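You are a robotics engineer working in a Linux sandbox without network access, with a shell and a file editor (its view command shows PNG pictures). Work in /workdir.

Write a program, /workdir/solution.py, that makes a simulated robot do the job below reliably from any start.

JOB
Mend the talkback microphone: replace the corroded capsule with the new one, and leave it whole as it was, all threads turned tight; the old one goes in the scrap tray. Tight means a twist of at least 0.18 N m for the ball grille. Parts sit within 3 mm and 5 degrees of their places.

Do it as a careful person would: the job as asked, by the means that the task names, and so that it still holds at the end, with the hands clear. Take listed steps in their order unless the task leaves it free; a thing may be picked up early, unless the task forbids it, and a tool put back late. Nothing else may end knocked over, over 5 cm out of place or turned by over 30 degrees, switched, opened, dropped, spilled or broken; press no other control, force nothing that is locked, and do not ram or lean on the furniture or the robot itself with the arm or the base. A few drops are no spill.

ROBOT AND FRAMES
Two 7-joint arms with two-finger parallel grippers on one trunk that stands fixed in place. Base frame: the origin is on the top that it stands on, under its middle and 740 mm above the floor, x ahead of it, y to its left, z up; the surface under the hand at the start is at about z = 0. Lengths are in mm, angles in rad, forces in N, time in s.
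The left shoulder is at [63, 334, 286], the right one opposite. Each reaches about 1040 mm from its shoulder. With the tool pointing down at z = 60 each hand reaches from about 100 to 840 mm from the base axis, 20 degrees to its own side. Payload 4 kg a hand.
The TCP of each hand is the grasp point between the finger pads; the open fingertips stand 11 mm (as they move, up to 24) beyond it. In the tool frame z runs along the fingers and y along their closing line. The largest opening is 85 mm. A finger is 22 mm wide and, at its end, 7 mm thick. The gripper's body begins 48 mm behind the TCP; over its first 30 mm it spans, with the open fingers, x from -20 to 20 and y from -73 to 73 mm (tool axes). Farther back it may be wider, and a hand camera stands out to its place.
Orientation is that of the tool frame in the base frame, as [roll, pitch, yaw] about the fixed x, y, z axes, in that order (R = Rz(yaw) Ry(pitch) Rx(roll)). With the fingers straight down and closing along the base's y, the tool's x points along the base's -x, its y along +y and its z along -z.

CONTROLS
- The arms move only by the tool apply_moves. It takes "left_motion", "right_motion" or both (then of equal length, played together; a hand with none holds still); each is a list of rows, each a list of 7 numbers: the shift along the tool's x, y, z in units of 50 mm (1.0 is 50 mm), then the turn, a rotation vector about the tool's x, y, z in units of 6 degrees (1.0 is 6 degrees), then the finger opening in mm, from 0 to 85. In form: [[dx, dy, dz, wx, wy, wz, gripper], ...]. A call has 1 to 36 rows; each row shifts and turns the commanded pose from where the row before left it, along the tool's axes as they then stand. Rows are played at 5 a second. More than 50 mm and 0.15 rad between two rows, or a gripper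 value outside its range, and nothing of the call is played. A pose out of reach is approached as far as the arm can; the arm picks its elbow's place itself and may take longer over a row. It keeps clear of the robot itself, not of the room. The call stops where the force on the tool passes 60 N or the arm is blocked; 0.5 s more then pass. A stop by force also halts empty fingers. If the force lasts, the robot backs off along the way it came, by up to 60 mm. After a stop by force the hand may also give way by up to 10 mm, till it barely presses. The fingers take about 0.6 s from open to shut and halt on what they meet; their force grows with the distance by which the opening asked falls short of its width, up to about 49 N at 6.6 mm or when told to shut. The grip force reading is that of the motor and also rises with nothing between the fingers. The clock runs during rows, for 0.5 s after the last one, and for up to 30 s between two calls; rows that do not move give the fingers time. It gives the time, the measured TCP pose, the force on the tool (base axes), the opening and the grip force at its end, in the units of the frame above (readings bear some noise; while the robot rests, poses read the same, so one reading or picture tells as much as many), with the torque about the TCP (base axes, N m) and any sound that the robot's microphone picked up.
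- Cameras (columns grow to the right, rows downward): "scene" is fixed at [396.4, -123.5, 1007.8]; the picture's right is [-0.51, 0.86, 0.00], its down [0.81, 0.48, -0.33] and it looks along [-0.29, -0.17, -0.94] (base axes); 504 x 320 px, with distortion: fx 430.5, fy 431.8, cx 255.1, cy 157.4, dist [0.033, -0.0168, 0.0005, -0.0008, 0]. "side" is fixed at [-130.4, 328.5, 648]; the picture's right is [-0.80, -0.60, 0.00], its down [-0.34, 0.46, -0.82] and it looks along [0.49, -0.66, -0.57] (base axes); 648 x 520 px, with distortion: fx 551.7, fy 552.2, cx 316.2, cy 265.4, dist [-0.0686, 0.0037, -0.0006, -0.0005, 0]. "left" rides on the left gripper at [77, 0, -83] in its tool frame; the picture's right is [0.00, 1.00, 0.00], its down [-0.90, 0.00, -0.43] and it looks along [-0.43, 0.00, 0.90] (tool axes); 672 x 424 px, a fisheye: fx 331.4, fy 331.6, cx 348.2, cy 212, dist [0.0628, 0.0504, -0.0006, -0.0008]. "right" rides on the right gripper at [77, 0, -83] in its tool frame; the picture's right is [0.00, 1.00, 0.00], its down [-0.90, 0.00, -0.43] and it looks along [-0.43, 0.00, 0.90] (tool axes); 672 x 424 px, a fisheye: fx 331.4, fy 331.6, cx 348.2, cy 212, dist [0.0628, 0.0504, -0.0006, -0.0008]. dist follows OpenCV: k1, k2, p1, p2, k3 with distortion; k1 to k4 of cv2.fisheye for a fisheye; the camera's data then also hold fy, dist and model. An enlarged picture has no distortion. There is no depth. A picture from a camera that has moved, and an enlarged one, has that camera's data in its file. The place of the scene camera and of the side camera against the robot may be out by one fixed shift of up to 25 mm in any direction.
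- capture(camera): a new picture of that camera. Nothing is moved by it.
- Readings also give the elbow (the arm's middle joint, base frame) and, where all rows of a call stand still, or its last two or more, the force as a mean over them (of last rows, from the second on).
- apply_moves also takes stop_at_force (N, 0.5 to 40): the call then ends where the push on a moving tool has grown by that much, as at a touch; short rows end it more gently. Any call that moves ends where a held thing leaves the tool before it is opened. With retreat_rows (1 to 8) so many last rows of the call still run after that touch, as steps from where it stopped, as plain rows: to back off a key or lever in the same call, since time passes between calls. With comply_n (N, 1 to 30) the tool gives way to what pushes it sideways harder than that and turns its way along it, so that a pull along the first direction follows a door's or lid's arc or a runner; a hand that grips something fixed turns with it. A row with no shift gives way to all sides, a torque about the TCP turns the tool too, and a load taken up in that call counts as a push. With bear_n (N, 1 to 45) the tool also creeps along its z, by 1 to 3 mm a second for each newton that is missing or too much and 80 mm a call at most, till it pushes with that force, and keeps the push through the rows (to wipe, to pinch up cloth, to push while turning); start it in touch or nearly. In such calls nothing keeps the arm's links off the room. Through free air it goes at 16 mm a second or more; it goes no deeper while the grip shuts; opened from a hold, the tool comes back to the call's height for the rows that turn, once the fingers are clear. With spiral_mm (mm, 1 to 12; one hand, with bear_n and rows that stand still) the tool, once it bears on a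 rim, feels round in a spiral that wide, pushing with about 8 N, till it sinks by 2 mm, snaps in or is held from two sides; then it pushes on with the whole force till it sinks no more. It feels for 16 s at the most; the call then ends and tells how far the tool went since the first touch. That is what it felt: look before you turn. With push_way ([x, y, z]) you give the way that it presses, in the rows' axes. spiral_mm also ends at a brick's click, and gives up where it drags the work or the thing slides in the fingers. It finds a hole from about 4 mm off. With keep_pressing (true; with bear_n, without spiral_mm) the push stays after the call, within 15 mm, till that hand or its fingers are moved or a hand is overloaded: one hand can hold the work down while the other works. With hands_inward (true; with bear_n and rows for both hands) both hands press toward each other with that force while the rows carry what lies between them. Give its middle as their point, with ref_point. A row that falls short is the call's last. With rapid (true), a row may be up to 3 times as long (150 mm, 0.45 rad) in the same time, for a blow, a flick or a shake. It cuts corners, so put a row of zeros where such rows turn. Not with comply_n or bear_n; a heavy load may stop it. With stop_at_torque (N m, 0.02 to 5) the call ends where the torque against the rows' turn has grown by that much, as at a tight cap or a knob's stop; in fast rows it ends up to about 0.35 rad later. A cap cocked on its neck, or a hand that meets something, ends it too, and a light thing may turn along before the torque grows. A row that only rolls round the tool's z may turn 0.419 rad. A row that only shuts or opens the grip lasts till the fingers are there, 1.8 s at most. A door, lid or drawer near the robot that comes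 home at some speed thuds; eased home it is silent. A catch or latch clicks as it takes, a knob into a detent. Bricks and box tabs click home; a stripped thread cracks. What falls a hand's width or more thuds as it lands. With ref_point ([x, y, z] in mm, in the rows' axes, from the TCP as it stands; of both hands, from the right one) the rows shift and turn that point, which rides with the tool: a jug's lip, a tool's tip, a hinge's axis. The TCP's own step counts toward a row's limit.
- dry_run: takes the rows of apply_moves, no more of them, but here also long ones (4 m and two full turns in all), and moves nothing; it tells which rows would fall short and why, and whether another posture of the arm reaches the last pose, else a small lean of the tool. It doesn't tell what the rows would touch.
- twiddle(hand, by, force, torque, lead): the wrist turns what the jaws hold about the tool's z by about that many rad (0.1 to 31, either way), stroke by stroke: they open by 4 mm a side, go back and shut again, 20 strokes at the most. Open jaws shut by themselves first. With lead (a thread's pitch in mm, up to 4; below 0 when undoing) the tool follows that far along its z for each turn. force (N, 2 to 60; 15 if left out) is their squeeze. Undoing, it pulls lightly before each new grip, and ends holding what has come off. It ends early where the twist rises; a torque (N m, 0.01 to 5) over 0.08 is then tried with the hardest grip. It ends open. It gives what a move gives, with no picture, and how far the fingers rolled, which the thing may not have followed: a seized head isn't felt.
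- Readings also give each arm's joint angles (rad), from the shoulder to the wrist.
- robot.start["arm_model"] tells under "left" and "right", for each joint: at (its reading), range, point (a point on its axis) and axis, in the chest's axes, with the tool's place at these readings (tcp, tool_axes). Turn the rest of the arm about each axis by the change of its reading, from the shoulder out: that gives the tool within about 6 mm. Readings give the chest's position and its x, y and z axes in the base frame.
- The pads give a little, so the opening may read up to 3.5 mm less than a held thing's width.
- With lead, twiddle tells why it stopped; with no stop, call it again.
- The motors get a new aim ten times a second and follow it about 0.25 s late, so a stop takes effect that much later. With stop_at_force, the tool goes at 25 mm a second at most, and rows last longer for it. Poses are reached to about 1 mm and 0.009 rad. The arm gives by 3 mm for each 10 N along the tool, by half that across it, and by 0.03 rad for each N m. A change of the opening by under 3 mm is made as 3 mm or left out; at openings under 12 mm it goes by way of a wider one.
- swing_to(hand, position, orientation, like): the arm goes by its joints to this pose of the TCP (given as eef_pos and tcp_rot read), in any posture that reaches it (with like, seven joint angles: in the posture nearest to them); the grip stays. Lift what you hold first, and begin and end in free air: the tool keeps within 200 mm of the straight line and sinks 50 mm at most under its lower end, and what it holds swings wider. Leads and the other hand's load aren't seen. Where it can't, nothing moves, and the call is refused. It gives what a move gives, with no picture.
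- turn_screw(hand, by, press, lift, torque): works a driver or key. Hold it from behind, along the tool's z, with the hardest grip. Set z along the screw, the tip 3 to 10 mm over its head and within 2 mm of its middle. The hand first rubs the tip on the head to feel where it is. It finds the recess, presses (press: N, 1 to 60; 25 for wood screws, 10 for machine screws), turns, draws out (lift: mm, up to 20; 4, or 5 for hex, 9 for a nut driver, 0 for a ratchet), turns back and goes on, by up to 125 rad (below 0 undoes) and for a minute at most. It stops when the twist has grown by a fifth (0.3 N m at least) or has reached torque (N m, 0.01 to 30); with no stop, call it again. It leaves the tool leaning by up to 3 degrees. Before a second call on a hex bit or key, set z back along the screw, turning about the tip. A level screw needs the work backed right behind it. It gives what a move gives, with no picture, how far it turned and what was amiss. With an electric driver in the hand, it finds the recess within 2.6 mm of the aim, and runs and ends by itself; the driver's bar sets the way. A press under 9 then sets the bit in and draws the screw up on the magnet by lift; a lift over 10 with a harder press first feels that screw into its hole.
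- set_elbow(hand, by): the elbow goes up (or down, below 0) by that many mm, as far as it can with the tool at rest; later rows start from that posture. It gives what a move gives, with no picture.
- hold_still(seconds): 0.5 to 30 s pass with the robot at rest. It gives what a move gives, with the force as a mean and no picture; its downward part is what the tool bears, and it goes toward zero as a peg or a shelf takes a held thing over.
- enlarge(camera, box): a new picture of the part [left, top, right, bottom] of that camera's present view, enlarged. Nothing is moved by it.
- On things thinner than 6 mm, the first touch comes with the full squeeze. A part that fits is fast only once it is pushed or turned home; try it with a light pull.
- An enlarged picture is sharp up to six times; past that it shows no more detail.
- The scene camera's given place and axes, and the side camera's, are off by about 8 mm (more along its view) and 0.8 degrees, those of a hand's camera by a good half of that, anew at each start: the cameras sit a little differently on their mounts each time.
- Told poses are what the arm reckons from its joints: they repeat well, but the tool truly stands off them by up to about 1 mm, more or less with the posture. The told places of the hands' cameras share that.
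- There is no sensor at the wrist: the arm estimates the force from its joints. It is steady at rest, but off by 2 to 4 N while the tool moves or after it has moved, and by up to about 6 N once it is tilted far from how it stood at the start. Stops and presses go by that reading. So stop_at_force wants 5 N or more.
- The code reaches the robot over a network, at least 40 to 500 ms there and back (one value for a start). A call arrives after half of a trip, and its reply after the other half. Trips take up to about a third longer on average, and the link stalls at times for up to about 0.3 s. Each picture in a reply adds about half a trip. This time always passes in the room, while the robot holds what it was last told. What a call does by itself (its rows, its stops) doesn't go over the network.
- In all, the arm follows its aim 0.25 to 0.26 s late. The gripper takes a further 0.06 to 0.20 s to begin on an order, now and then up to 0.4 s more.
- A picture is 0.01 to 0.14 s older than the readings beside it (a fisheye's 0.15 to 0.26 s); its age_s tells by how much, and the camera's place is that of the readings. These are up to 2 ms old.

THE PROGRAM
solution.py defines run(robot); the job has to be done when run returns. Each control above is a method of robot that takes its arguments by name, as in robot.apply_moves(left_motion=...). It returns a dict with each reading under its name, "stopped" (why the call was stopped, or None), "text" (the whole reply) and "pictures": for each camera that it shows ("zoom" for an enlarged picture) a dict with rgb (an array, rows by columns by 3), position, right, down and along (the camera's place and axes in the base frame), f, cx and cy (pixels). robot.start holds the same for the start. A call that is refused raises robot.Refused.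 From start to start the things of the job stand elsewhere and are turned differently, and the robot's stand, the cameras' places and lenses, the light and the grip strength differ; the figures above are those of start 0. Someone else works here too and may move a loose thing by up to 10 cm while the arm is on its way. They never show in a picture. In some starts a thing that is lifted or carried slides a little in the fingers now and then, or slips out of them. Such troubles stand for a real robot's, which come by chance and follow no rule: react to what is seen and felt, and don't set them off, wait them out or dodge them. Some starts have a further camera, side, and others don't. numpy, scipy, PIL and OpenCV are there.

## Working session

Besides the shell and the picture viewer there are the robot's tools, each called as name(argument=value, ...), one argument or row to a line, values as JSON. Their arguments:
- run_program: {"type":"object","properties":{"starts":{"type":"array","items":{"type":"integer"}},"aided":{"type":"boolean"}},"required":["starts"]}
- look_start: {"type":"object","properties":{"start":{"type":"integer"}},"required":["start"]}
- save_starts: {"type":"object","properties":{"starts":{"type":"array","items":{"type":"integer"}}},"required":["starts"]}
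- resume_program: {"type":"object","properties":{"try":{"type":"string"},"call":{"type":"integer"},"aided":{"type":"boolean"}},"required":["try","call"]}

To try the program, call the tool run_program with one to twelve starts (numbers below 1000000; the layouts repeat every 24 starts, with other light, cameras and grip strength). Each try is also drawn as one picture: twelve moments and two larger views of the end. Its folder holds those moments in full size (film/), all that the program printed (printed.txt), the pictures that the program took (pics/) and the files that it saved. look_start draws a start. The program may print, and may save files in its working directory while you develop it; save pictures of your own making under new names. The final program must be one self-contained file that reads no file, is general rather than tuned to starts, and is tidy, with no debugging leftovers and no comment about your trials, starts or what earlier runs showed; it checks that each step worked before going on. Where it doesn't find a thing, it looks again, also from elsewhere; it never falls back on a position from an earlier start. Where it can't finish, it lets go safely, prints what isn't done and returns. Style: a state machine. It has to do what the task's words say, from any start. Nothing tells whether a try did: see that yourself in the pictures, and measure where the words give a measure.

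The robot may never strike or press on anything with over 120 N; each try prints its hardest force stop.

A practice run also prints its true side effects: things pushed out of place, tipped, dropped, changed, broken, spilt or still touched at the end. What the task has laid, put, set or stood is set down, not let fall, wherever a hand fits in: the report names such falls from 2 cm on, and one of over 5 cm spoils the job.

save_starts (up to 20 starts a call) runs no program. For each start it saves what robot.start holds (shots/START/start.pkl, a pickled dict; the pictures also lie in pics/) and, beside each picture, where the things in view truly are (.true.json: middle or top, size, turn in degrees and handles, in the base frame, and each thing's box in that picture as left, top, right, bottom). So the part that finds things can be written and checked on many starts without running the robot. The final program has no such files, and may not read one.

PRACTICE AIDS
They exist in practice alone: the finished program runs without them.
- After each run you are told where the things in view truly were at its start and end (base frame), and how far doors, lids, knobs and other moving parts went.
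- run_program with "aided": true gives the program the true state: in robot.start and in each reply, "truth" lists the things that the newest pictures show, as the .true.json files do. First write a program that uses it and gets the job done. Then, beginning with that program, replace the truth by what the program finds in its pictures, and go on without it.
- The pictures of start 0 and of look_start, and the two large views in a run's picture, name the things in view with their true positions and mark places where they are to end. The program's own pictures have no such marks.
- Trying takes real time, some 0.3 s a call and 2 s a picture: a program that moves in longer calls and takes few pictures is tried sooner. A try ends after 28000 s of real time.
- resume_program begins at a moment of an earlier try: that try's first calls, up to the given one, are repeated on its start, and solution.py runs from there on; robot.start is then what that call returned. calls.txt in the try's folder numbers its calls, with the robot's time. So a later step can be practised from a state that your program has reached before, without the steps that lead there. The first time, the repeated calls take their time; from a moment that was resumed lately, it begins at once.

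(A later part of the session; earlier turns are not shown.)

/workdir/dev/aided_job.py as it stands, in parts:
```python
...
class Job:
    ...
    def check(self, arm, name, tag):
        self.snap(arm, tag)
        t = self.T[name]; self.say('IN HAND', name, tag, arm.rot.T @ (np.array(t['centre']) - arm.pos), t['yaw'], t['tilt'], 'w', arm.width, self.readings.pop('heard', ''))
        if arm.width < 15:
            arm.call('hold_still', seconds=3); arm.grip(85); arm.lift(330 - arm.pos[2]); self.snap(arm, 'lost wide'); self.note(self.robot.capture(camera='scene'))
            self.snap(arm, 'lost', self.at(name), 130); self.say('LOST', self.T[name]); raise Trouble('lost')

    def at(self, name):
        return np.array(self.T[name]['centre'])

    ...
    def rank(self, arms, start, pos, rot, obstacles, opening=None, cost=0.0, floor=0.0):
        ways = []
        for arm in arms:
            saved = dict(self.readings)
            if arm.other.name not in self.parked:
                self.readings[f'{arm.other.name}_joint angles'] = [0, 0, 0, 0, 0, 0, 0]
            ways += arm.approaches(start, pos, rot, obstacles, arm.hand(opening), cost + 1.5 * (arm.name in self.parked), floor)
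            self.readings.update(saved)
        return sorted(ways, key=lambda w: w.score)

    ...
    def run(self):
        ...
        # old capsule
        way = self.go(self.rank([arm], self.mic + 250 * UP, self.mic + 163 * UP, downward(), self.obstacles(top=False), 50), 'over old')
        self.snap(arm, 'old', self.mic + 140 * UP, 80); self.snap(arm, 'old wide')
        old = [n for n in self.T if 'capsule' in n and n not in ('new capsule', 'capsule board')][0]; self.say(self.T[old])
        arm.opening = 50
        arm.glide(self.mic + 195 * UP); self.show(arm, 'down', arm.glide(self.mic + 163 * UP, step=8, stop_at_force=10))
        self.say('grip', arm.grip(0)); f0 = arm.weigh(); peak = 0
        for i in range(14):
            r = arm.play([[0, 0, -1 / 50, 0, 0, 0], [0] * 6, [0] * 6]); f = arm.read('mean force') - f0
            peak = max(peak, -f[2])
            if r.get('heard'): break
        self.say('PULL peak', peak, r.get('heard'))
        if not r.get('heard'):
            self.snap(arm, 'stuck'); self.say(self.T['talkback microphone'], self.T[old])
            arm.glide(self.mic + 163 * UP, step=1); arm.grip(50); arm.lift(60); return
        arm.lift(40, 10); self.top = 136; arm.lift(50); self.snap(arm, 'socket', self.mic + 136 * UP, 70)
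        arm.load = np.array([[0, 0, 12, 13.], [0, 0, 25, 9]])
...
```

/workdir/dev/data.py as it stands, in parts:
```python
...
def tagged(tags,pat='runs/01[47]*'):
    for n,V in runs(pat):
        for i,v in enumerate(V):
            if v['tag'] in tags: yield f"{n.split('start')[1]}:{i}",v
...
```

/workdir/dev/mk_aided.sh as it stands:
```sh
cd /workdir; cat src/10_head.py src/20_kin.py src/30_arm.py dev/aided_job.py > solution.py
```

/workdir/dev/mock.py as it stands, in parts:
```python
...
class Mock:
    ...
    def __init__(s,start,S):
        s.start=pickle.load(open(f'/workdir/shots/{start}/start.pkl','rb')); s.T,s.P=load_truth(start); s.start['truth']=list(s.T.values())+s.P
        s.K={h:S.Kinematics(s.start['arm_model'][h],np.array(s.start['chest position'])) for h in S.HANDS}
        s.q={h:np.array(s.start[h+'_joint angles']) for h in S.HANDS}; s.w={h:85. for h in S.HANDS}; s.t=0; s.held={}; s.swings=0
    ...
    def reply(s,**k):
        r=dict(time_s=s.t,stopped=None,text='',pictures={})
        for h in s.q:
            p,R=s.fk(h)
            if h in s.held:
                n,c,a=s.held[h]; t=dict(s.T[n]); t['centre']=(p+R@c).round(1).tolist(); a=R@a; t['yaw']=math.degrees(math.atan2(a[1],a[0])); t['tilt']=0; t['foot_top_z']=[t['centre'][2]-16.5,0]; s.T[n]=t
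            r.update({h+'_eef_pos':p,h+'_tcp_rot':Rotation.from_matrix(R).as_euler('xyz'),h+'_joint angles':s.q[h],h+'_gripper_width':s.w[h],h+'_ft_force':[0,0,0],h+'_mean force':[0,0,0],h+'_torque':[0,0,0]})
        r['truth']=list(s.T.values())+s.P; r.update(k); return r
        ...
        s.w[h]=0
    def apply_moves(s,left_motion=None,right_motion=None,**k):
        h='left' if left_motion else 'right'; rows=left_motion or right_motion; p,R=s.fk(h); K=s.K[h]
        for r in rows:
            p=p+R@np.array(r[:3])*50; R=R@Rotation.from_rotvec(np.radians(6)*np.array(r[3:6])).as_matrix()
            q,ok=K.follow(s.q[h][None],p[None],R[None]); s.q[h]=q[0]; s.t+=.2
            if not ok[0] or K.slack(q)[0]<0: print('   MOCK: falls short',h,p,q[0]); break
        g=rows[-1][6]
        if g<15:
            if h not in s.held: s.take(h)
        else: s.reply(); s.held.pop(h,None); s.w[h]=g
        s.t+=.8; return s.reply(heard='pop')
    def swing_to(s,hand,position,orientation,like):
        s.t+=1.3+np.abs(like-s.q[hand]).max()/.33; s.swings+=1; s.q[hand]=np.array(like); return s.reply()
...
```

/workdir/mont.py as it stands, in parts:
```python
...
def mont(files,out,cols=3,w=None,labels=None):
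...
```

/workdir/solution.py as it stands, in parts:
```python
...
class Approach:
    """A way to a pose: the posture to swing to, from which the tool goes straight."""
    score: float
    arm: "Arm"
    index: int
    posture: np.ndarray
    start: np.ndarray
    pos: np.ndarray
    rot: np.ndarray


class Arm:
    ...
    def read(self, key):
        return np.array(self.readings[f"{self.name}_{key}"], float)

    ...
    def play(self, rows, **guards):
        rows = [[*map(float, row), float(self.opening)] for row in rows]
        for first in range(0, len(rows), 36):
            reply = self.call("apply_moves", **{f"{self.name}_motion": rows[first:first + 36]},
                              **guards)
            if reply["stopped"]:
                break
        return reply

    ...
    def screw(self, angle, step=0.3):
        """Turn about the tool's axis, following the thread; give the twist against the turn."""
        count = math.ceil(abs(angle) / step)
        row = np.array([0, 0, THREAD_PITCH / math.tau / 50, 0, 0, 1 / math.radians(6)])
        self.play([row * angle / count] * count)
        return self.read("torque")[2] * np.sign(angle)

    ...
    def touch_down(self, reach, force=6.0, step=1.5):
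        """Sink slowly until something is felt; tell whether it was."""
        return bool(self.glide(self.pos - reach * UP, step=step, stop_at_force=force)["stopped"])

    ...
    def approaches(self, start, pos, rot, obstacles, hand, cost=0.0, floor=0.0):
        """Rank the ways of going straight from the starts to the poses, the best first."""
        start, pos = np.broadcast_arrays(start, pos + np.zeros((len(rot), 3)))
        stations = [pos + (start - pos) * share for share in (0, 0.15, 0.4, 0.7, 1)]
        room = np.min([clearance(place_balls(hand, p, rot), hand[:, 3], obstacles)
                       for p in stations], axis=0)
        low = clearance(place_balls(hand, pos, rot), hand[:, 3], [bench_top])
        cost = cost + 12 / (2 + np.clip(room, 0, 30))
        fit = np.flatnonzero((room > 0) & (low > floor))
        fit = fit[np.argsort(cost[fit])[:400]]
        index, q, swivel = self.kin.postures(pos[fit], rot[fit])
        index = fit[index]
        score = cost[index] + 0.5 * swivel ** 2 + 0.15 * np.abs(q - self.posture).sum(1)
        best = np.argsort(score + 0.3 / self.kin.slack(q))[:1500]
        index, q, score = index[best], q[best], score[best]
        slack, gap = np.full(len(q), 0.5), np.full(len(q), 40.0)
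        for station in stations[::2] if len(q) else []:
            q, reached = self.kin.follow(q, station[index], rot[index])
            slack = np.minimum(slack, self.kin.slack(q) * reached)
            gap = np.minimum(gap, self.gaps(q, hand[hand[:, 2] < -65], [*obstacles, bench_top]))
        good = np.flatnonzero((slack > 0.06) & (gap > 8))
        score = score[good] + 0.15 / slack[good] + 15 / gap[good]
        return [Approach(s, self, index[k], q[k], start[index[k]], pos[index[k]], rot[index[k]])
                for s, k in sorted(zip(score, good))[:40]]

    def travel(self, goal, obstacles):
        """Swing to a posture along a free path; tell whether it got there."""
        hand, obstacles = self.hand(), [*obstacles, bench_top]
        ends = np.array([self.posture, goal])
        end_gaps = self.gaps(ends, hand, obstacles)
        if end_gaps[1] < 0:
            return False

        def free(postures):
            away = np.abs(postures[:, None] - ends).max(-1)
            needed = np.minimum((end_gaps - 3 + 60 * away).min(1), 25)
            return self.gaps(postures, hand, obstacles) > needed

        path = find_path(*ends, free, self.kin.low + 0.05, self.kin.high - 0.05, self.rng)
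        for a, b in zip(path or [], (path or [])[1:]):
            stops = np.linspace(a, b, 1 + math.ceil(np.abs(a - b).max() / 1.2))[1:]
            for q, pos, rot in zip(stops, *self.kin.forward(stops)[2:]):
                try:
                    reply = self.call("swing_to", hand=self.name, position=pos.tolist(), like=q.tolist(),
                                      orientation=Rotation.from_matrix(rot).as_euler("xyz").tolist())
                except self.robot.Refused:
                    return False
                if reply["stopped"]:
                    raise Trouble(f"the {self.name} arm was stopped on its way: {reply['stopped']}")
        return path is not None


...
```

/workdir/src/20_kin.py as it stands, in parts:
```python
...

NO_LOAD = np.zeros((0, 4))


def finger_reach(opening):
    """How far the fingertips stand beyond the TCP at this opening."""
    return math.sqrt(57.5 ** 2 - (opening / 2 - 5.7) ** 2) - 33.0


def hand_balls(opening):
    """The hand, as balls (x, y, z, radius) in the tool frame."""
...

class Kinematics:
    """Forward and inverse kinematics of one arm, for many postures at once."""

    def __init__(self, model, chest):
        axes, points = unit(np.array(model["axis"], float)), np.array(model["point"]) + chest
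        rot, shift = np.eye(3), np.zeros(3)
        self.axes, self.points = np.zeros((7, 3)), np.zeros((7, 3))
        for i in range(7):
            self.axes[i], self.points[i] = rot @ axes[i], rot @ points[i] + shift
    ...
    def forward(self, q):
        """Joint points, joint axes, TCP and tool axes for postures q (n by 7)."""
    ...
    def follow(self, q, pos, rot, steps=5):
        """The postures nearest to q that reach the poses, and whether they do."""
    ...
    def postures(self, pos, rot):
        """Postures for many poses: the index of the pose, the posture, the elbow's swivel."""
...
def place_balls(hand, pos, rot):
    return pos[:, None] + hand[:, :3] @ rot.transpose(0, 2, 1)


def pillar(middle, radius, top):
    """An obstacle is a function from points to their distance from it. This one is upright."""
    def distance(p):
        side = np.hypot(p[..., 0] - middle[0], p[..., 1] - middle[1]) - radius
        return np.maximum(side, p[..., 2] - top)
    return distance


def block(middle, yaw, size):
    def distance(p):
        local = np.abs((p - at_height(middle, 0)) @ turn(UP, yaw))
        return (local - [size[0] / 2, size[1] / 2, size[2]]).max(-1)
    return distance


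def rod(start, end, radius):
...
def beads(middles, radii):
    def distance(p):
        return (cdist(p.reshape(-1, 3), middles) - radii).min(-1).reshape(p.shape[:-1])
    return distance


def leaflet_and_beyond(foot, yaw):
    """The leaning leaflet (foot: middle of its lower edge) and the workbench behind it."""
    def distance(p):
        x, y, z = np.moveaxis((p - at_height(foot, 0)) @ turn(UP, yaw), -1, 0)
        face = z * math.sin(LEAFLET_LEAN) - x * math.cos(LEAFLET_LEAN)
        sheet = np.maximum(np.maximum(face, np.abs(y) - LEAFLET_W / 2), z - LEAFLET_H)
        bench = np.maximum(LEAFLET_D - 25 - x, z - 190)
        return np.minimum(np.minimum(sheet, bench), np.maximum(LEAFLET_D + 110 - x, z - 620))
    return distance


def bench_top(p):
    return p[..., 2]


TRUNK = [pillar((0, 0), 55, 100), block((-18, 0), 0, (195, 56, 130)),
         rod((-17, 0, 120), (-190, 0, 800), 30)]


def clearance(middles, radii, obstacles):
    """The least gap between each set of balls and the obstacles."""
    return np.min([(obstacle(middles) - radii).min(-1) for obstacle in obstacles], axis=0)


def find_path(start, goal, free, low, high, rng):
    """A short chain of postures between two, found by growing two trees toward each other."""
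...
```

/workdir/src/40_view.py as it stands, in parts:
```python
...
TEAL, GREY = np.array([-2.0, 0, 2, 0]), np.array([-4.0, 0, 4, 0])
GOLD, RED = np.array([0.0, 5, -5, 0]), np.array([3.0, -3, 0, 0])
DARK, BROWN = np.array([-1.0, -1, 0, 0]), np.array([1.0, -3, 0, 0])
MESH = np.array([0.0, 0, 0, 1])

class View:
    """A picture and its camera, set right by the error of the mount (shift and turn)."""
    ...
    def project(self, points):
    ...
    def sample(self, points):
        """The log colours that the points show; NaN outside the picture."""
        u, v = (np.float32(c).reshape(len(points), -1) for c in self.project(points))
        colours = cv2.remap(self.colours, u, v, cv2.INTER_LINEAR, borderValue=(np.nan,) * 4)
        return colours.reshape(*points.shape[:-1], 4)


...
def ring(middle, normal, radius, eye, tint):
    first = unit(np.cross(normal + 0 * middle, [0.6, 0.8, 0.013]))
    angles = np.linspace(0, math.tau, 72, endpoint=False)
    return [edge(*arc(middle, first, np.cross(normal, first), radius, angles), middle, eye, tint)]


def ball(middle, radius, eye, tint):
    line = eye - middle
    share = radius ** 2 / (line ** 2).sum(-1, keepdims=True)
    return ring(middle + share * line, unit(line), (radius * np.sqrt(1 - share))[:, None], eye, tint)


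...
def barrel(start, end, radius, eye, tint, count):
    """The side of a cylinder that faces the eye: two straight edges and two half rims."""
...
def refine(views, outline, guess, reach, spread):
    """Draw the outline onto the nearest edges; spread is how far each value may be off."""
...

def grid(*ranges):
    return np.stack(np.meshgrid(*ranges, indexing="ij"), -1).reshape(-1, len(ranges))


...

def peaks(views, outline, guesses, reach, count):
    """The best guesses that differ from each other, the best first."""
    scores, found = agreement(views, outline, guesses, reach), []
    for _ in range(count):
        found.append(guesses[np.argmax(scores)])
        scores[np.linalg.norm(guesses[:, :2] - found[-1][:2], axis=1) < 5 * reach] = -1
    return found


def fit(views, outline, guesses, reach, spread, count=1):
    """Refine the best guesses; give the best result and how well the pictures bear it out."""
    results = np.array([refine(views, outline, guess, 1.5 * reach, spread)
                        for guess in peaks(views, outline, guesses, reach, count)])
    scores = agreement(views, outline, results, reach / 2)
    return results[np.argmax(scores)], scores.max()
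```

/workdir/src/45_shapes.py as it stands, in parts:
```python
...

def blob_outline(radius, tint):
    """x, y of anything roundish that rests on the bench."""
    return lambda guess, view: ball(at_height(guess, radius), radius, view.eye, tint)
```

```bash
cd /workdir && python3 - <<'E'
import sys; sys.path.insert(0,'dev'); from data import *
L=list(tagged(['grille held','grille held 3','closing','closing zoom','grille low']))
L=[x for x in L if x[0].split(':')[0] in('24','25')]
mont(sorted(glob.glob('runs/01[56]*/pics/*.png'))[1:]+[bgr(v) for n,v in L if v['tag']!='closing zoom'][:6],'v/a.png',3,600)
E
```

```text
(no output)
```

View /workdir/v/a.png

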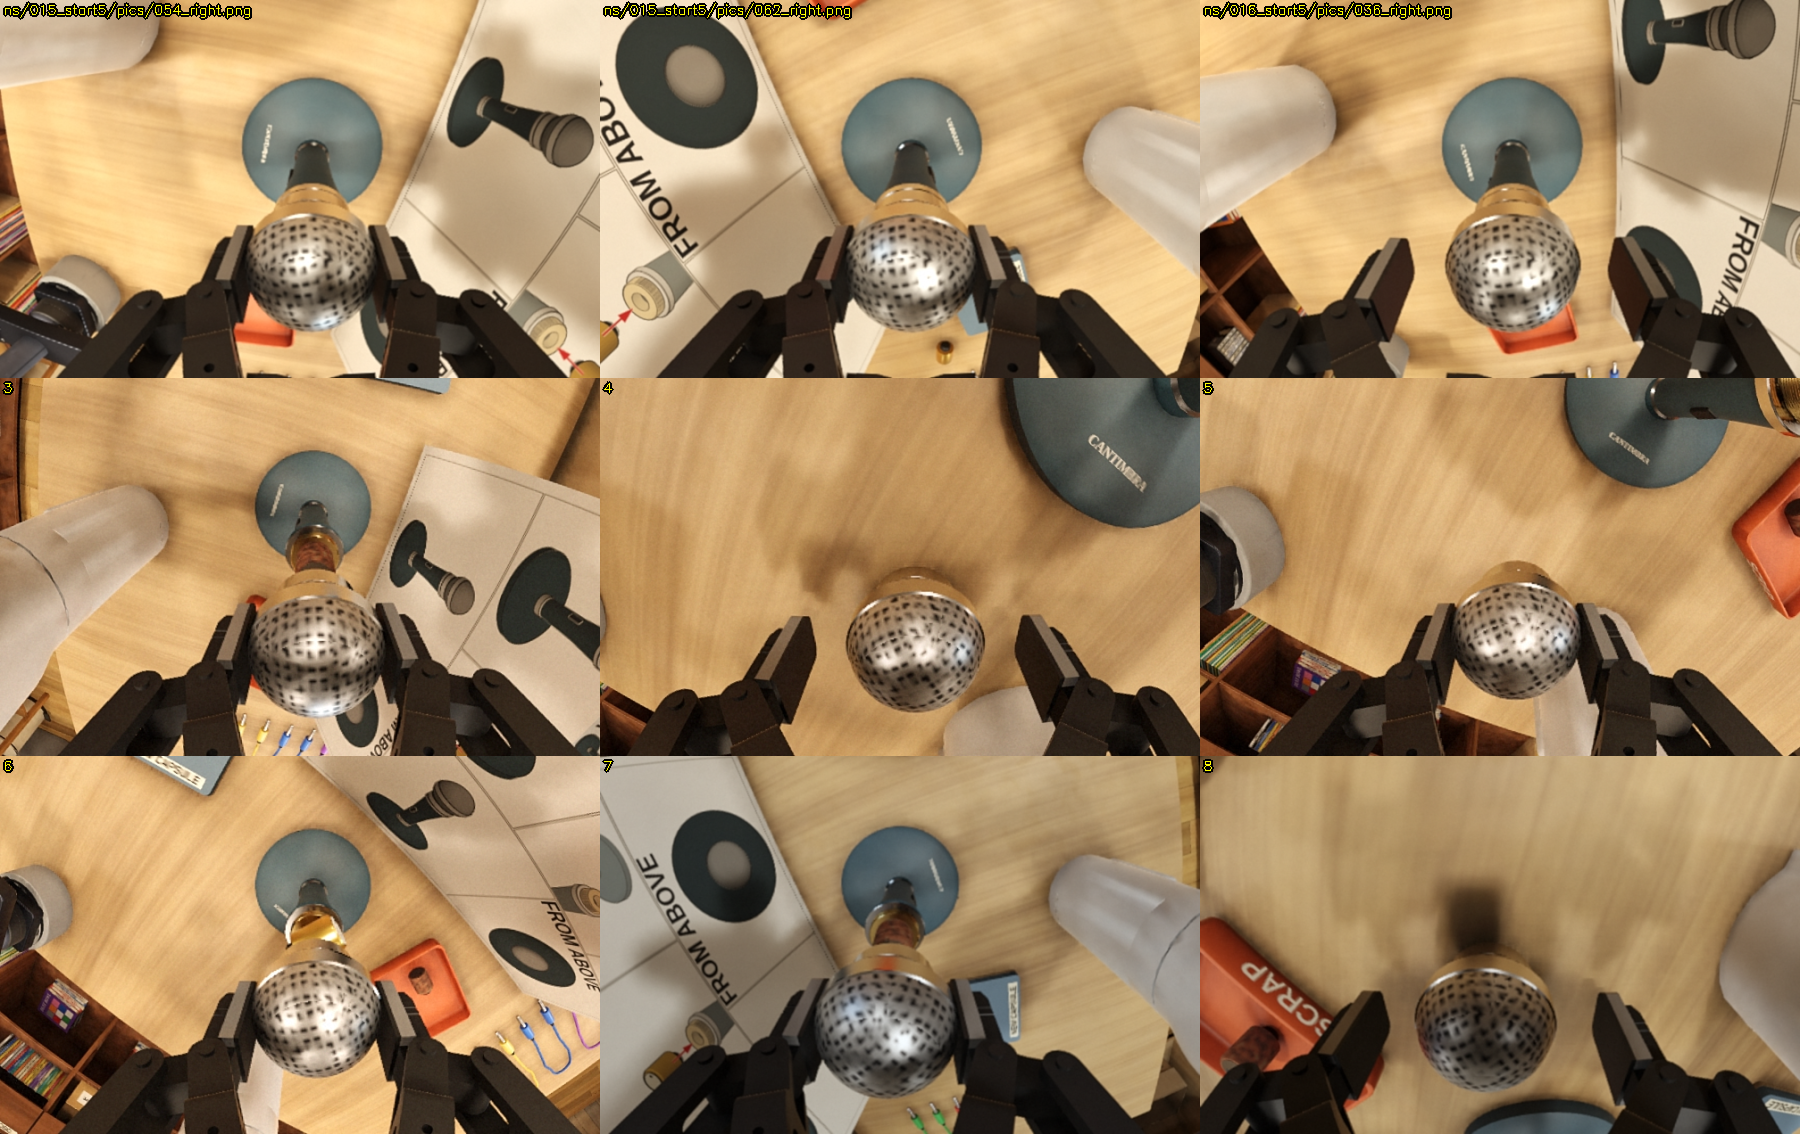

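```bash
cd /workdir && cat > src/10_head.py <<'E'
"""Replace the corroded capsule of the talkback microphone.

The hand cameras find the things by fitting their outlines to the pictures, and a state machine
takes the steps. Lengths are in mm, angles in rad and forces in N, in the robot's base frame.
"""
import math
from collections import Counter
from dataclasses import dataclass
from enum import Enum, auto

import cv2
import numpy as np
from scipy.ndimage import map_coordinates
from scipy.spatial.distance import cdist
from scipy.spatial.transform import Rotation

HANDS = ("left", "right")
UP = np.array([0.0, 0.0, 1.0])
DOWN = np.diag([-1.0, 1.0, -1.0])  # fingers down, closing along y, camera toward the robot
YAWS = np.radians(np.arange(-180, 180, 15))
OPEN, SHUT = 85.0, 0.0
ROW_SHIFT, ROW_TURN = 50.0, math.radians(6)  # the units of a row of apply_moves

# The microphone: its base, the threaded boss with the socket, the middle of the ball grille.
BASE_R, BASE_H = 60.0, 11.0
BOSS_Z, BOSS_R, SOCKET_R = 136.0, 15.0, 7.25
BALL_Z, BALL_R, BALL_ABOVE_FOOT = 157.0, 27.1, 29.0
THREAD_PITCH, THREAD_DEPTH = 1.0, 3.0
# A capsule: a body with a white face in a flat rim at one end and a stub at the other.
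CAPSULE_R, BODY_H, STUB_R, STUB_H = 11.5, 26.0, 6.7, 7.0
FACE_R, RIM_R, FACE_OVER_RIM = 9.2, 10.5, 0.25
CAPSULE_H, FACE_Z = BODY_H + STUB_H, BOSS_Z + BODY_H
# What stands round about.
TRAY_SIZE, TRAY_FLOOR, CLUTTER_H = (130.0, 100.0, 25.0), 4.0, 14.0
LEAFLET_W, LEAFLET_H, LEAFLET_D, LEAFLET_LEAN = 420.0, 287.0, 145.0, math.radians(20)


class Trouble(Exception):
    """A step did not work out; the state machine looks again and decides."""


def require(condition, otherwise):
    if not condition:
        raise Trouble(otherwise)


def unit(v):
    return v / np.linalg.norm(v, axis=-1, keepdims=True)


def turn(axis, angle):
    """Rotation matrices about one unit axis, for one angle or an array of them."""
    k = np.cross(np.eye(3), axis)
    angle = np.asarray(angle, float)[..., None, None]
    return np.eye(3) + np.sin(angle) * k + (1 - np.cos(angle)) * (k @ k)


def heading(yaw, tilt=0.0):
    """The level direction of this yaw, turned about y so that x rises by the tilt."""
    return np.stack([np.cos(yaw) * np.cos(tilt), np.sin(yaw), np.cos(yaw) * np.sin(tilt)], -1)


def at_height(point, z):
    point = np.asarray(point, float)
    return np.stack(np.broadcast_arrays(point[..., 0], point[..., 1], z), -1)


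def apart(a, b):
    """The level distance between points."""
    return np.linalg.norm(a[..., :2] - b[..., :2], axis=-1)


def grid(*ranges):
    return np.stack(np.meshgrid(*ranges, indexing="ij"), -1).reshape(-1, len(ranges))


def around(value, span, step):
    return value + np.arange(-span, span + step / 2, step)


def square(middle, span, step):
    return around(middle[0], span, step), around(middle[1], span, step)


def leaning(rot, leans, yaws=YAWS[::2]):
    """The orientation at many yaws and leaned to all sides (by degrees); and each one's lean."""
    table = [(lean, side) for lean in np.radians(leans) for side in (YAWS[::3] if lean else [0.0])]
    rots = [turn(heading(side), lean) @ turn(UP, yaws) @ rot for lean, side in table]
    return np.concatenate(rots), np.repeat(np.array(table)[:, 0], len(yaws))
E
python3 - <<'E'
s=open('src/40_view.py').read()
a=s.index('def grid'); b=s.index('def peaks'); s=s[:a]+s[b:]
s=s.replace("DARK, BROWN = np.array([-1.0, -1, 0, 0]), np.array([1.0, -3, 0, 0])\nMESH = np.array([0.0, 0, 0, 1])","DARK, MESH = np.array([-1.0, -1, 0, 0]), np.array([0.0, 0, 0, 1])")
open('src/12_view.py','w').write(s)
s=open('src/20_kin.py').read()
s=s.replace('''def block(middle, yaw, size):
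    def distance(p):
        local = np.abs((p - at_height(middle, 0)) @ turn(UP, yaw))
        return (local - [size[0] / 2, size[1] / 2, size[2]]).max(-1)
    return distance
''','''def block(middle, yaw, size, hollow=False):
    def distance(p):
        local = np.abs((p - at_height(middle, 0)) @ turn(UP, yaw))
        side = (local[..., :2] - np.array(size[:2]) / 2).max(-1)
        return np.maximum(np.abs(side + 2) - 4 if hollow else side, p[..., 2] - size[2])
    return distance
''').replace('''def leaflet_and_beyond(foot, yaw):
    """The leaning leaflet (foot: middle of its lower edge) and the workbench behind it."""
    def distance(p):
        x, y, z = np.moveaxis((p - at_height(foot, 0)) @ turn(UP, yaw), -1, 0)''','''def leaflet_and_beyond(place):
    """The leaning leaflet (x, y, yaw of its lower edge) and the workbench behind it."""
    def distance(p):
        x, y, z = np.moveaxis((p - at_height(place, 0)) @ turn(UP, place[2]), -1, 0)''').replace('''NO_LOAD = np.zeros((0, 4))


''','\n').replace('''def bench_top(p):
    return p[..., 2]
''','''def bench_top(p):
    return p[..., 2]


def unexplored(p):
    """Where anything may stand before the bench has been looked at."""
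    x, z = p[..., 0], p[..., 2]
    return np.min([z - 200, np.maximum(280 - x, z - 300), np.maximum(610 - x, z - 600)], axis=0)
''').replace('''class Kinematics:''','''def spun(balls):
    """The balls that cover a hand at any roll."""
    return np.concatenate([np.column_stack([balls[:, :3] @ rot, balls[:, 3]])
                           for rot in turn(UP, YAWS[::3])])


class Kinematics:''')
open('src/20_kin.py','w').write(s)
E
rm src/40_view.py; mv src/45_shapes.py src/14_shapes.py
python3 - <<'E'
s=open('/workdir/src/14_shapes.py').read()
s=s[:s.index('def blob_outline')]+'''def blob_outline(radius, tint):
    """x, y of anything roundish that rests on the bench."""
    return lambda guess, view: ball(at_height(guess, radius), radius, view.eye, tint)


def grille_outline(guess, view):
    """x, y, z of the middle of its ball."""
    return ball(guess[:, :3], BALL_R, view.eye, MESH)


def socket_outline(guess, view):
    """x, y, z of its mouth."""
    return ring(guess, UP, SOCKET_R, view.eye, DARK)


def capsule_outline(tint):
    """x, y, z of its middle; yaw and tilt of its axis."""
    def outline(guess, view):
        axis = heading(guess[:, 3], guess[:, 4])
        face, shoulder, tip = (guess[:, :3] + (depth - CAPSULE_H / 2) * axis
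                               for depth in (FACE_OVER_RIM, BODY_H, CAPSULE_H))
        stub = barrel(shoulder, tip, STUB_R, view.eye, DARK, 6)
        return barrel(face, shoulder, CAPSULE_R, view.eye, tint, 10) + stub[:2] + stub[3:]
    return outline


def face_outline(origin=np.zeros(3), axes=np.eye(3)):
    """x, y, z of the new capsule's face; yaw and tilt of its axis; all in the given frame."""
    def outline(guess, view):
        face, axis = origin + guess[:, :3] @ axes.T, heading(guess[:, 3], guess[:, 4]) @ axes.T
        return (ring(face, axis, FACE_R, view.eye, -GOLD)
                + ring(face + FACE_OVER_RIM * axis, axis, RIM_R, view.eye, -DARK))
    return outline


def mount_outline(guess, view):
    """x, y of the whole microphone; how far its ball seems aside; the camera mount's error."""
    eye = view.eye + guess[:, 4:7] @ view.axes
    back = view.axes.T @ Rotation.from_rotvec(-guess[:, 7:]).as_matrix() @ view.axes
    parts = (ring(at_height(guess, BASE_H), UP, BASE_R, eye[0], TEAL)
             + ball(at_height(guess[:, :2] + guess[:, 2:4], BALL_Z), BALL_R, eye[0], MESH))
    return [(view.eye + (points - eye[:, None]) @ back, normals @ back, tints)
            for points, normals, tints in parts]
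'''
open('/workdir/src/14_shapes.py','w').write(s)
E
cat > src/25_things.py <<'E'


# ---------------------------------------------------------------- the loose parts and the bench

class Part:
    """A part that gets carried. Its axis runs from the top (dome, face) to the foot."""

    def __init__(self, name):
        self.name = name
        self.middle = None  # where it was last known to be, when off the microphone
        self.axis = -UP
        self.lost = False

    def balls(self, middle, axis):
        return np.array([[*(middle + along * axis), radius] for along, radius in self.SHAPE])

    def grasps(self, yaws, pitches, rolls):
        """Tool poses that grip it, and their pitches and rolls. The camera faces the yaw."""
        table = grid(yaws, np.radians(pitches), np.radians(rolls))
        rot = np.array([turn(UP, yaw + math.pi) @ Rotation.from_euler("yx", [-pitch, roll]).as_matrix()
                        @ DOWN for yaw, pitch, roll in table])
        reach = finger_reach(self.WIDTH)
        tips = grid((-11, 11), (-self.WIDTH / 2 - 9, self.WIDTH / 2 + 9), [reach])
        lowest = self.middle[2] - self.rest + 1.5 - (tips @ rot[:, 2].T).min(0)
        back = np.maximum((self.grip_point[2] - lowest) / rot[:, 2, 2], self.DEPTH)
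        keep = back < reach - 4
        return (self.grip_point - back[:, None] * rot[:, :, 2])[keep], rot[keep], table[keep, 1:]


class Capsule(Part):
    WIDTH, OPENING, DEPTH, SIZE = 22.5, 40.0, 8.0, 13.0
    SHAPE = ((-6, 12.5), (2, 12), (10, 6.5))

    def __init__(self, name, tint):
        super().__init__(name)
        self.outline, self.blob_tint = capsule_outline(tint), 0.3 * tint + 0.4 * MESH

    @property
    def standing(self):
        return abs(self.axis[2]) > 0.7

    @property
    def rest(self):
        """The height of its middle over what it rests on."""
        return CAPSULE_H / 2 if self.standing else CAPSULE_R

    @property
    def grip_point(self):
        return self.middle + 6 * (UP if self.standing else -self.axis)

    def guesses(self, near, span, step, floors):
        xs, ys = square(near, span, step)
        return np.concatenate([
            grid(xs, ys, np.add(floors, CAPSULE_R), YAWS, [0]),
            grid(xs, ys, np.add(floors, CAPSULE_H / 2), [0], [-math.pi / 2, math.pi / 2])])

    def measure(self, views, guesses, z_spread=0.01):
        pose, score = fit(views, self.outline, guesses, 2.0, [5, 5, z_spread, 0.2, 1e-3], 2)
        self.pose, self.middle, self.axis = pose, pose[:3], heading(*pose[3:])
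        return score

    def yaws(self):
        """The ways to face it; the first has the camera on the side of the capsule's face."""
        return YAWS if self.standing else math.atan2(self.axis[1], self.axis[0]) + np.array([math.pi, 0])


class Grille(Part):
    WIDTH, OPENING, DEPTH, SIZE = 52.0, 75.0, 6.0, 26.0
    SHAPE = ((0, 27), (9, 20))
    outline, blob_tint, rest = staticmethod(grille_outline), 0.5 * GREY + 0.4 * MESH, BALL_ABOVE_FOOT

    @property
    def grip_point(self):
        return self.middle

    def guesses(self, near, span, step, floors):
        return grid(*square(near, span, step), np.add(floors, self.rest))

    def measure(self, views, guesses, z_spread=0.01):
        self.pose, score = fit(views, self.outline, guesses, 2.0, [5, 5, z_spread], 2)
        self.middle = self.pose[:3]
        return score

    def yaws(self):
        return YAWS


class Bench:
    """What is known of the things on the bench."""

    def __init__(self):
        self.mic = self.tray = self.leaflet = None
        self.mic_top = Grille("ball grille").balls(BALL_Z * UP, -UP)
        self.grille = Grille("ball grille")
        self.old, self.new = Capsule("corroded capsule", 1.5 * DARK), Capsule("new capsule", GOLD)
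        self.views = []

    @staticmethod
    def area(step):
        return np.arange(40, 480, step), np.arange(-650, 650, step)

    @staticmethod
    def search(views, outline, guesses, reach, spread, least):
        """The best fit in any one of the views, if it is good enough."""
        place, score = max((fit([view], outline, guesses, reach, spread, 3) for view in views),
                           key=lambda result: result[1])
        return place if score > least else None

    def find_mic(self, views):
        place = self.search(views, base_outline, grid(*self.area(8)), 6, 10, 0.55)
        return None if place is None else at_height(place, 0)

    def find_tray(self, views):
        return self.search(views, tray_outline, grid(*self.area(12), YAWS[:12]), 9, [10, 10, 0.3], 0.6)

    def find_leaflet(self, views):
        guesses = grid(*self.area(12), np.radians(np.arange(-40, 41, 4)))
        return self.search(views, leaflet_outline, guesses, 9, [10, 20, 0.1], 0.6)

    def update(self, views):
        """Take in new wide views from a camera whose mount is known."""
        self.views = views
        self.leaflet = refine(views, leaflet_outline, self.leaflet, 14, [10, 5, 0.02])
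        tray = self.find_tray(views)
        self.tray = self.tray if tray is None else tray

    def in_tray(self, point, margin):
        return block(self.tray, self.tray[2], TRAY_SIZE)(at_height(point, -50)) < margin

    def clutter(self, known):
        """Whatever no view shows as bare wood, apart from the known things, as a low obstacle."""
        cell = 2.0
        xs, ys = self.area(cell)
        cells = at_height(grid(xs, ys), CLUTTER_H / 2).reshape(len(xs), len(ys), 3)
        unknown = np.min([thing(cells) for thing in known], axis=0) > 5
        bare = ~unknown
        for view in self.views:
            shades = view.sample(cells)[..., :3] @ [[1, 0, 0], [-1, 1, 1], [0, -1, 0]]
            usual = np.nanmedian(shades[unknown & (apart(cells, view.eye) < 300)], axis=0)
            bare |= (np.abs(shades - usual) < [0.14, 0.22, 1.2]).all(-1)
        bare = cv2.morphologyEx(np.uint8(bare), cv2.MORPH_CLOSE, np.ones((3, 3)))
        bare = cv2.morphologyEx(bare, cv2.MORPH_OPEN, np.ones((7, 7)))
        gaps = cv2.distanceTransform(bare, cv2.DIST_L2, 5) - cv2.distanceTransform(1 - bare, cv2.DIST_L2, 5)

        def distance(p):
            where = [(p[..., 0] - xs[0]) / cell, (p[..., 1] - ys[0]) / cell]
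            return np.maximum(cell * map_coordinates(gaps, where, order=1), p[..., 2] - CLUTTER_H)
        return distance

    def obstacles(self, target=None):
        """All that a hand has to keep clear of, but for the part or the "mic" that it goes for."""
        things = [leaflet_and_beyond(self.leaflet), pillar(self.mic, BASE_R + 2, BASE_H + 3),
                  pillar(self.mic, 21, BOSS_Z - 8)]
        if target != "mic":
            things += [pillar(self.mic, BOSS_R, BOSS_Z),
                       beads(self.mic + self.mic_top[:, :3], self.mic_top[:, 3])]
        known = [*things, block(self.tray, self.tray[2], TRAY_SIZE)]
        for part in (self.grille, self.old, self.new):
            if part.middle is not None and not part.lost:
                balls = part.balls(part.middle, part.axis)
                known.append(beads(at_height(balls, CLUTTER_H / 2), balls[:, 3] + 3))
                things += [] if part is target else [beads(balls[:, :3], balls[:, 3] + 3)]
        return [*things, block(self.tray, self.tray[2], TRAY_SIZE, hollow=True), self.clutter(known)]
E
cat > src/30_arm.py <<'E'


# ---------------------------------------------------------------- one arm

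@dataclass
class Approach:
    """A way to a pose: the posture to swing to, from which the tool goes straight."""
    score: float
    arm: "Arm"
    index: int
    posture: np.ndarray
    start: np.ndarray
    pos: np.ndarray
    rot: np.ndarray


@dataclass
class Hold:
    """A part in the fingers: its middle and axis in the tool frame, and how it was picked up."""
    part: Part
    middle: np.ndarray
    axis: np.ndarray
    level: np.ndarray


class Arm:
    """One arm: its readings, its camera, its straight moves and its planned swings."""

    def __init__(self, robot, name, readings):
        self.robot, self.name, self.readings = robot, name, readings
        self.kin = Kinematics(robot.start["arm_model"][name], np.array(readings["chest position"]))
        self.side = np.sign(self.kin.shoulder[1])
        self.lens = robot.start["pictures"][name]
        self.lens_pose = self.pos, self.rot
        self.mount, self.lean = np.zeros(6), np.zeros(3)
        self.opening = min(self.width, OPEN)
        self.hold = self.other = None
        self.parked = self.calibrated = False
        self.sounds = ""
        self.rng = np.random.default_rng(0)

    def read(self, key):
        return np.array(self.readings[f"{self.name}_{key}"], float)

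    @property
    def pos(self):
        return self.read("eef_pos")

    @property
    def rot(self):
        return Rotation.from_euler("xyz", self.read("tcp_rot")).as_matrix()

    @property
    def posture(self):
        return self.read("joint angles")

    @property
    def wrist(self):
        """The roll of the hand about its own axis, from the middle of its range."""
        return self.posture[6] * np.sign(self.kin.axes[6, 2])

    @property
    def width(self):
        return float(self.read("gripper_width"))

    def call(self, control, **arguments):
        reply = getattr(self.robot, control)(**arguments)
        self.readings.update(reply)
        self.sounds += str(reply.get("heard", ""))
        require(self.hold is None or self.holding(), f"the {self.name} hand has lost its load")
        return reply

    def holding(self):
        return self.hold is not None and self.width > self.hold.part.WIDTH / 2

    # The camera.

    def look(self):
        self.call("hold_still", seconds=0.5)
        return View(self.call("capture", camera=self.name)["pictures"][self.name], self.mount)

    def zoom(self, point, size):
        """An enlarged view of so many mm round a point."""
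        self.call("hold_still", seconds=0.5)
        lens, (pos, rot) = View(self.lens, self.mount), self.lens_pose
        seen = pos + rot @ (self.rot.T @ (point - self.pos))
        half = max(28, size / 2 * self.lens["f"] / np.linalg.norm(seen - lens.eye))
        middle, limit = np.array(lens.project(seen)), self.lens["rgb"].shape[1::-1]
        box = np.clip([middle - half, middle + half], 0, limit).astype(int)
        if np.diff(box, axis=0).min() < 20:
            return self.look()
        reply = self.call("enlarge", camera=self.name, box=box.ravel().tolist())
        return View(reply["pictures"]["zoom"], self.mount)

    # Straight moves.

    def play(self, rows, **guards):
        """Play rows of shifts (mm) and turns (rad); give the reason if they were stopped."""
        rows = [[*map(float, row), self.opening] for row in rows / np.repeat([ROW_SHIFT, ROW_TURN], 3)]
        for first in range(0, len(rows), 36):
            motion = {f"{self.name}_motion": rows[first:first + 36]}
            stopped = self.call("apply_moves", **motion, **guards)["stopped"]
            if stopped:
                return stopped
        return None

    def line(self, shift, twist=np.zeros(3), step=30.0):
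        """The rows for a shift in base axes and a turn in tool axes."""
        count = max(1, math.ceil(np.linalg.norm(shift) / step), math.ceil(np.linalg.norm(twist) / 0.12))
        axes = self.rot @ Rotation.from_rotvec(np.outer(range(count), twist / count)).as_matrix()
        return np.column_stack([shift @ axes, np.tile(twist, (count, 1))]) / count

    def glide(self, pos, rot=None, step=30.0, **guards):
        twist = Rotation.from_matrix(np.eye(3) if rot is None else self.rot.T @ rot).as_rotvec()
        stopped = self.play(self.line(pos - self.pos, twist, step), **guards)
        require(not stopped, f"the {self.name} arm was stopped: {stopped}")

    def creep(self, pos, rot=None):
        """Go slowly into a tight place, and stop at anything in the way."""
        self.glide(pos, rot, step=5, stop_at_force=12)

    def settle(self, pos, rot=None):
        """Make up for what a move fell short by."""
        for _ in range(3):
            self.glide(pos, rot)
            if np.linalg.norm(pos - self.pos) < 0.35:
                break

    def lift(self, by, step=20.0):
        self.glide(self.pos + by * UP, step=step)

    def roll(self, wrist):
        count = max(1, math.ceil(abs(wrist - self.wrist) / 0.3))
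        self.play(np.tile([0, 0, 0, 0, 0, (wrist - self.wrist) / count], (count, 1)))

    def screw(self, angle):
        """Turn about the tool's axis, following the thread; give the twist against the turn."""
        count = math.ceil(abs(angle) / 0.3)
        self.play(np.tile([0, 0, THREAD_PITCH / math.tau, 0, 0, 1], (count, 1)) * angle / count)
        return self.read("torque")[2] * np.sign(angle)

    def touch_down(self, reach):
        """Sink slowly until something is felt; tell whether it was."""
        return bool(self.play(self.line(-reach * UP, step=1.2), stop_at_force=6))

    def nudge(self, up):
        """Ask for a small step up or down; give the upward force on the hand after it."""
        self.play(np.vstack([self.line(up * UP, step=1.0), np.zeros((2, 6))]))
        return self.read("mean force")[2]

    def grip(self, opening):
        self.opening = opening
        self.play(np.zeros((2, 6)))
        return self.width

    def take(self, part, middle, axis):
        """Note that the fingers now carry this part; they centre it between them."""
        middle, axis = (middle - self.pos) @ self.rot * [1, 0, 1], unit(axis @ self.rot * [1, 0, 1])
        self.hold, part.middle, part.lost = Hold(part, middle, axis, self.rot), None, False

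    def release(self):
        hold, self.hold = self.hold, None
        hold.part.middle, hold.part.axis = self.pos + self.rot @ hold.middle, self.rot @ hold.axis
        self.grip(hold.part.OPENING)

    # Planned swings.

    def hand(self, opening=None):
        balls = hand_balls(self.width if opening is None else opening)
        if self.hold is None:
            return balls
        return np.concatenate([balls, self.hold.part.balls(self.hold.middle, self.hold.axis)])

    def body(self):
        """This arm as an obstacle for the other one."""
        middles, radii = self.kin.balls(self.posture[None], self.hand())
        return beads(middles[0, radii > 7], radii[radii > 7])

    def gaps(self, postures, hand, obstacles):
        """How far each posture stays from the obstacles, the trunk and the arm itself."""
        middles, radii = self.kin.balls(postures, hand)
        points = self.kin.forward(postures)[0]
        own = [self.kin.column, rod(points[:, 1:2], points[:, 3:4], 50)]
        fixed = [*obstacles, *TRUNK, self.other.kin.column, bench_top]
        return np.minimum(clearance(middles, radii, fixed), clearance(middles[:, 9:], radii[9:], own))

    def approaches(self, start, pos, rot, obstacles, hand, cost=0.0):
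        """Rank the ways of going straight from the starts to the poses, the best first."""
        start, pos = np.broadcast_arrays(start, pos + np.zeros((len(rot), 3)))
        stations = [pos + (start - pos) * share for share in (0, 0.15, 0.4, 0.7, 1)]
        room = np.min([clearance(place_balls(hand, p, rot), hand[:, 3], [*obstacles, *TRUNK])
                       for p in stations], axis=0)
        cost = cost + 12 / (2 + np.clip(room, 0, 30))
        roomy = np.flatnonzero(room > 0)
        roomy = roomy[np.argsort(cost[roomy])[:400]]
        index, q, swivel = self.kin.postures(pos[roomy], rot[roomy])
        index = roomy[index]
        score = cost[index] + 0.5 * swivel ** 2 + 0.15 * np.abs(q - self.posture).sum(1)
        best = np.argsort(score + 0.3 / self.kin.slack(q))[:1500]
        index, q, score = index[best], q[best], score[best]
        slack, gap = np.full(len(q), 0.5), np.full(len(q), 40.0)
        for station in stations[::2] if len(q) else []:
            q, reached = self.kin.follow(q, station[index], rot[index])
            slack = np.minimum(slack, self.kin.slack(q) * reached)
            gap = np.minimum(gap, self.gaps(q, hand[hand[:, 2] < -65], obstacles))
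        good = np.flatnonzero((slack > 0.06) & (gap > 8))
        score = score[good] + 0.15 / slack[good] + 15 / gap[good]
        return [Approach(s, self, index[k], q[k], start[index[k]], pos[index[k]], rot[index[k]])
                for s, k in sorted(zip(score, good))[:60]]

    def travel(self, goal, obstacles):
        """Swing to a posture along a free path; tell whether it got there."""
        hand, obstacles = self.hand(), [*obstacles, self.other.body()]
        ends = np.array([self.posture, goal])
        end_gaps = self.gaps(ends, hand, obstacles)
        if end_gaps[1] < 0:
            return False

        def free(postures):
            away = np.abs(postures[:, None] - ends).max(-1)
            needed = np.minimum((end_gaps - 3 + 60 * away).min(1), 25)
            return self.gaps(postures, hand, obstacles) > needed

        path = find_path(*ends, free, self.kin.low + 0.05, self.kin.high - 0.05, self.rng) or []
        for a, b in zip(path, path[1:]):
            stops = np.linspace(a, b, 1 + math.ceil(np.abs(a - b).max() / 1.2))[1:]
            for q, pos, rot in zip(stops, *self.kin.forward(stops)[2:]):
                angles = Rotation.from_matrix(rot).as_euler("xyz")
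                try:
                    stopped = self.call("swing_to", hand=self.name, position=pos.tolist(),
                                        orientation=angles.tolist(), like=q.tolist())["stopped"]
                except self.robot.Refused:
                    return False
                self.parked = False
                require(not stopped, f"the {self.name} arm was stopped on its way: {stopped}")
        return bool(path)
E
grep -h "left the tool" -r runs/*/calls.txt runs/*/printed.txt | cut -c1-250 | head -5; sed -n 1,3p runs/017_start28/calls.txt | cut -c1-200; grep -n "def finger_reach" -A3 src/20_kin.py
```

```text
TROUBLE the left arm was stopped on its way: stopped (left hand): the held thing left the tool; the commanded pose is now the measured one
1 3.8 s swing_to
2 7.5 s swing_to
3 11.3 s swing_to
6:def finger_reach(opening):
7-    """How far the fingertips stand beyond the TCP at this opening."""
8-    return math.sqrt(57.5 ** 2 - (opening / 2 - 5.7) ** 2) - 33.0
9-
```

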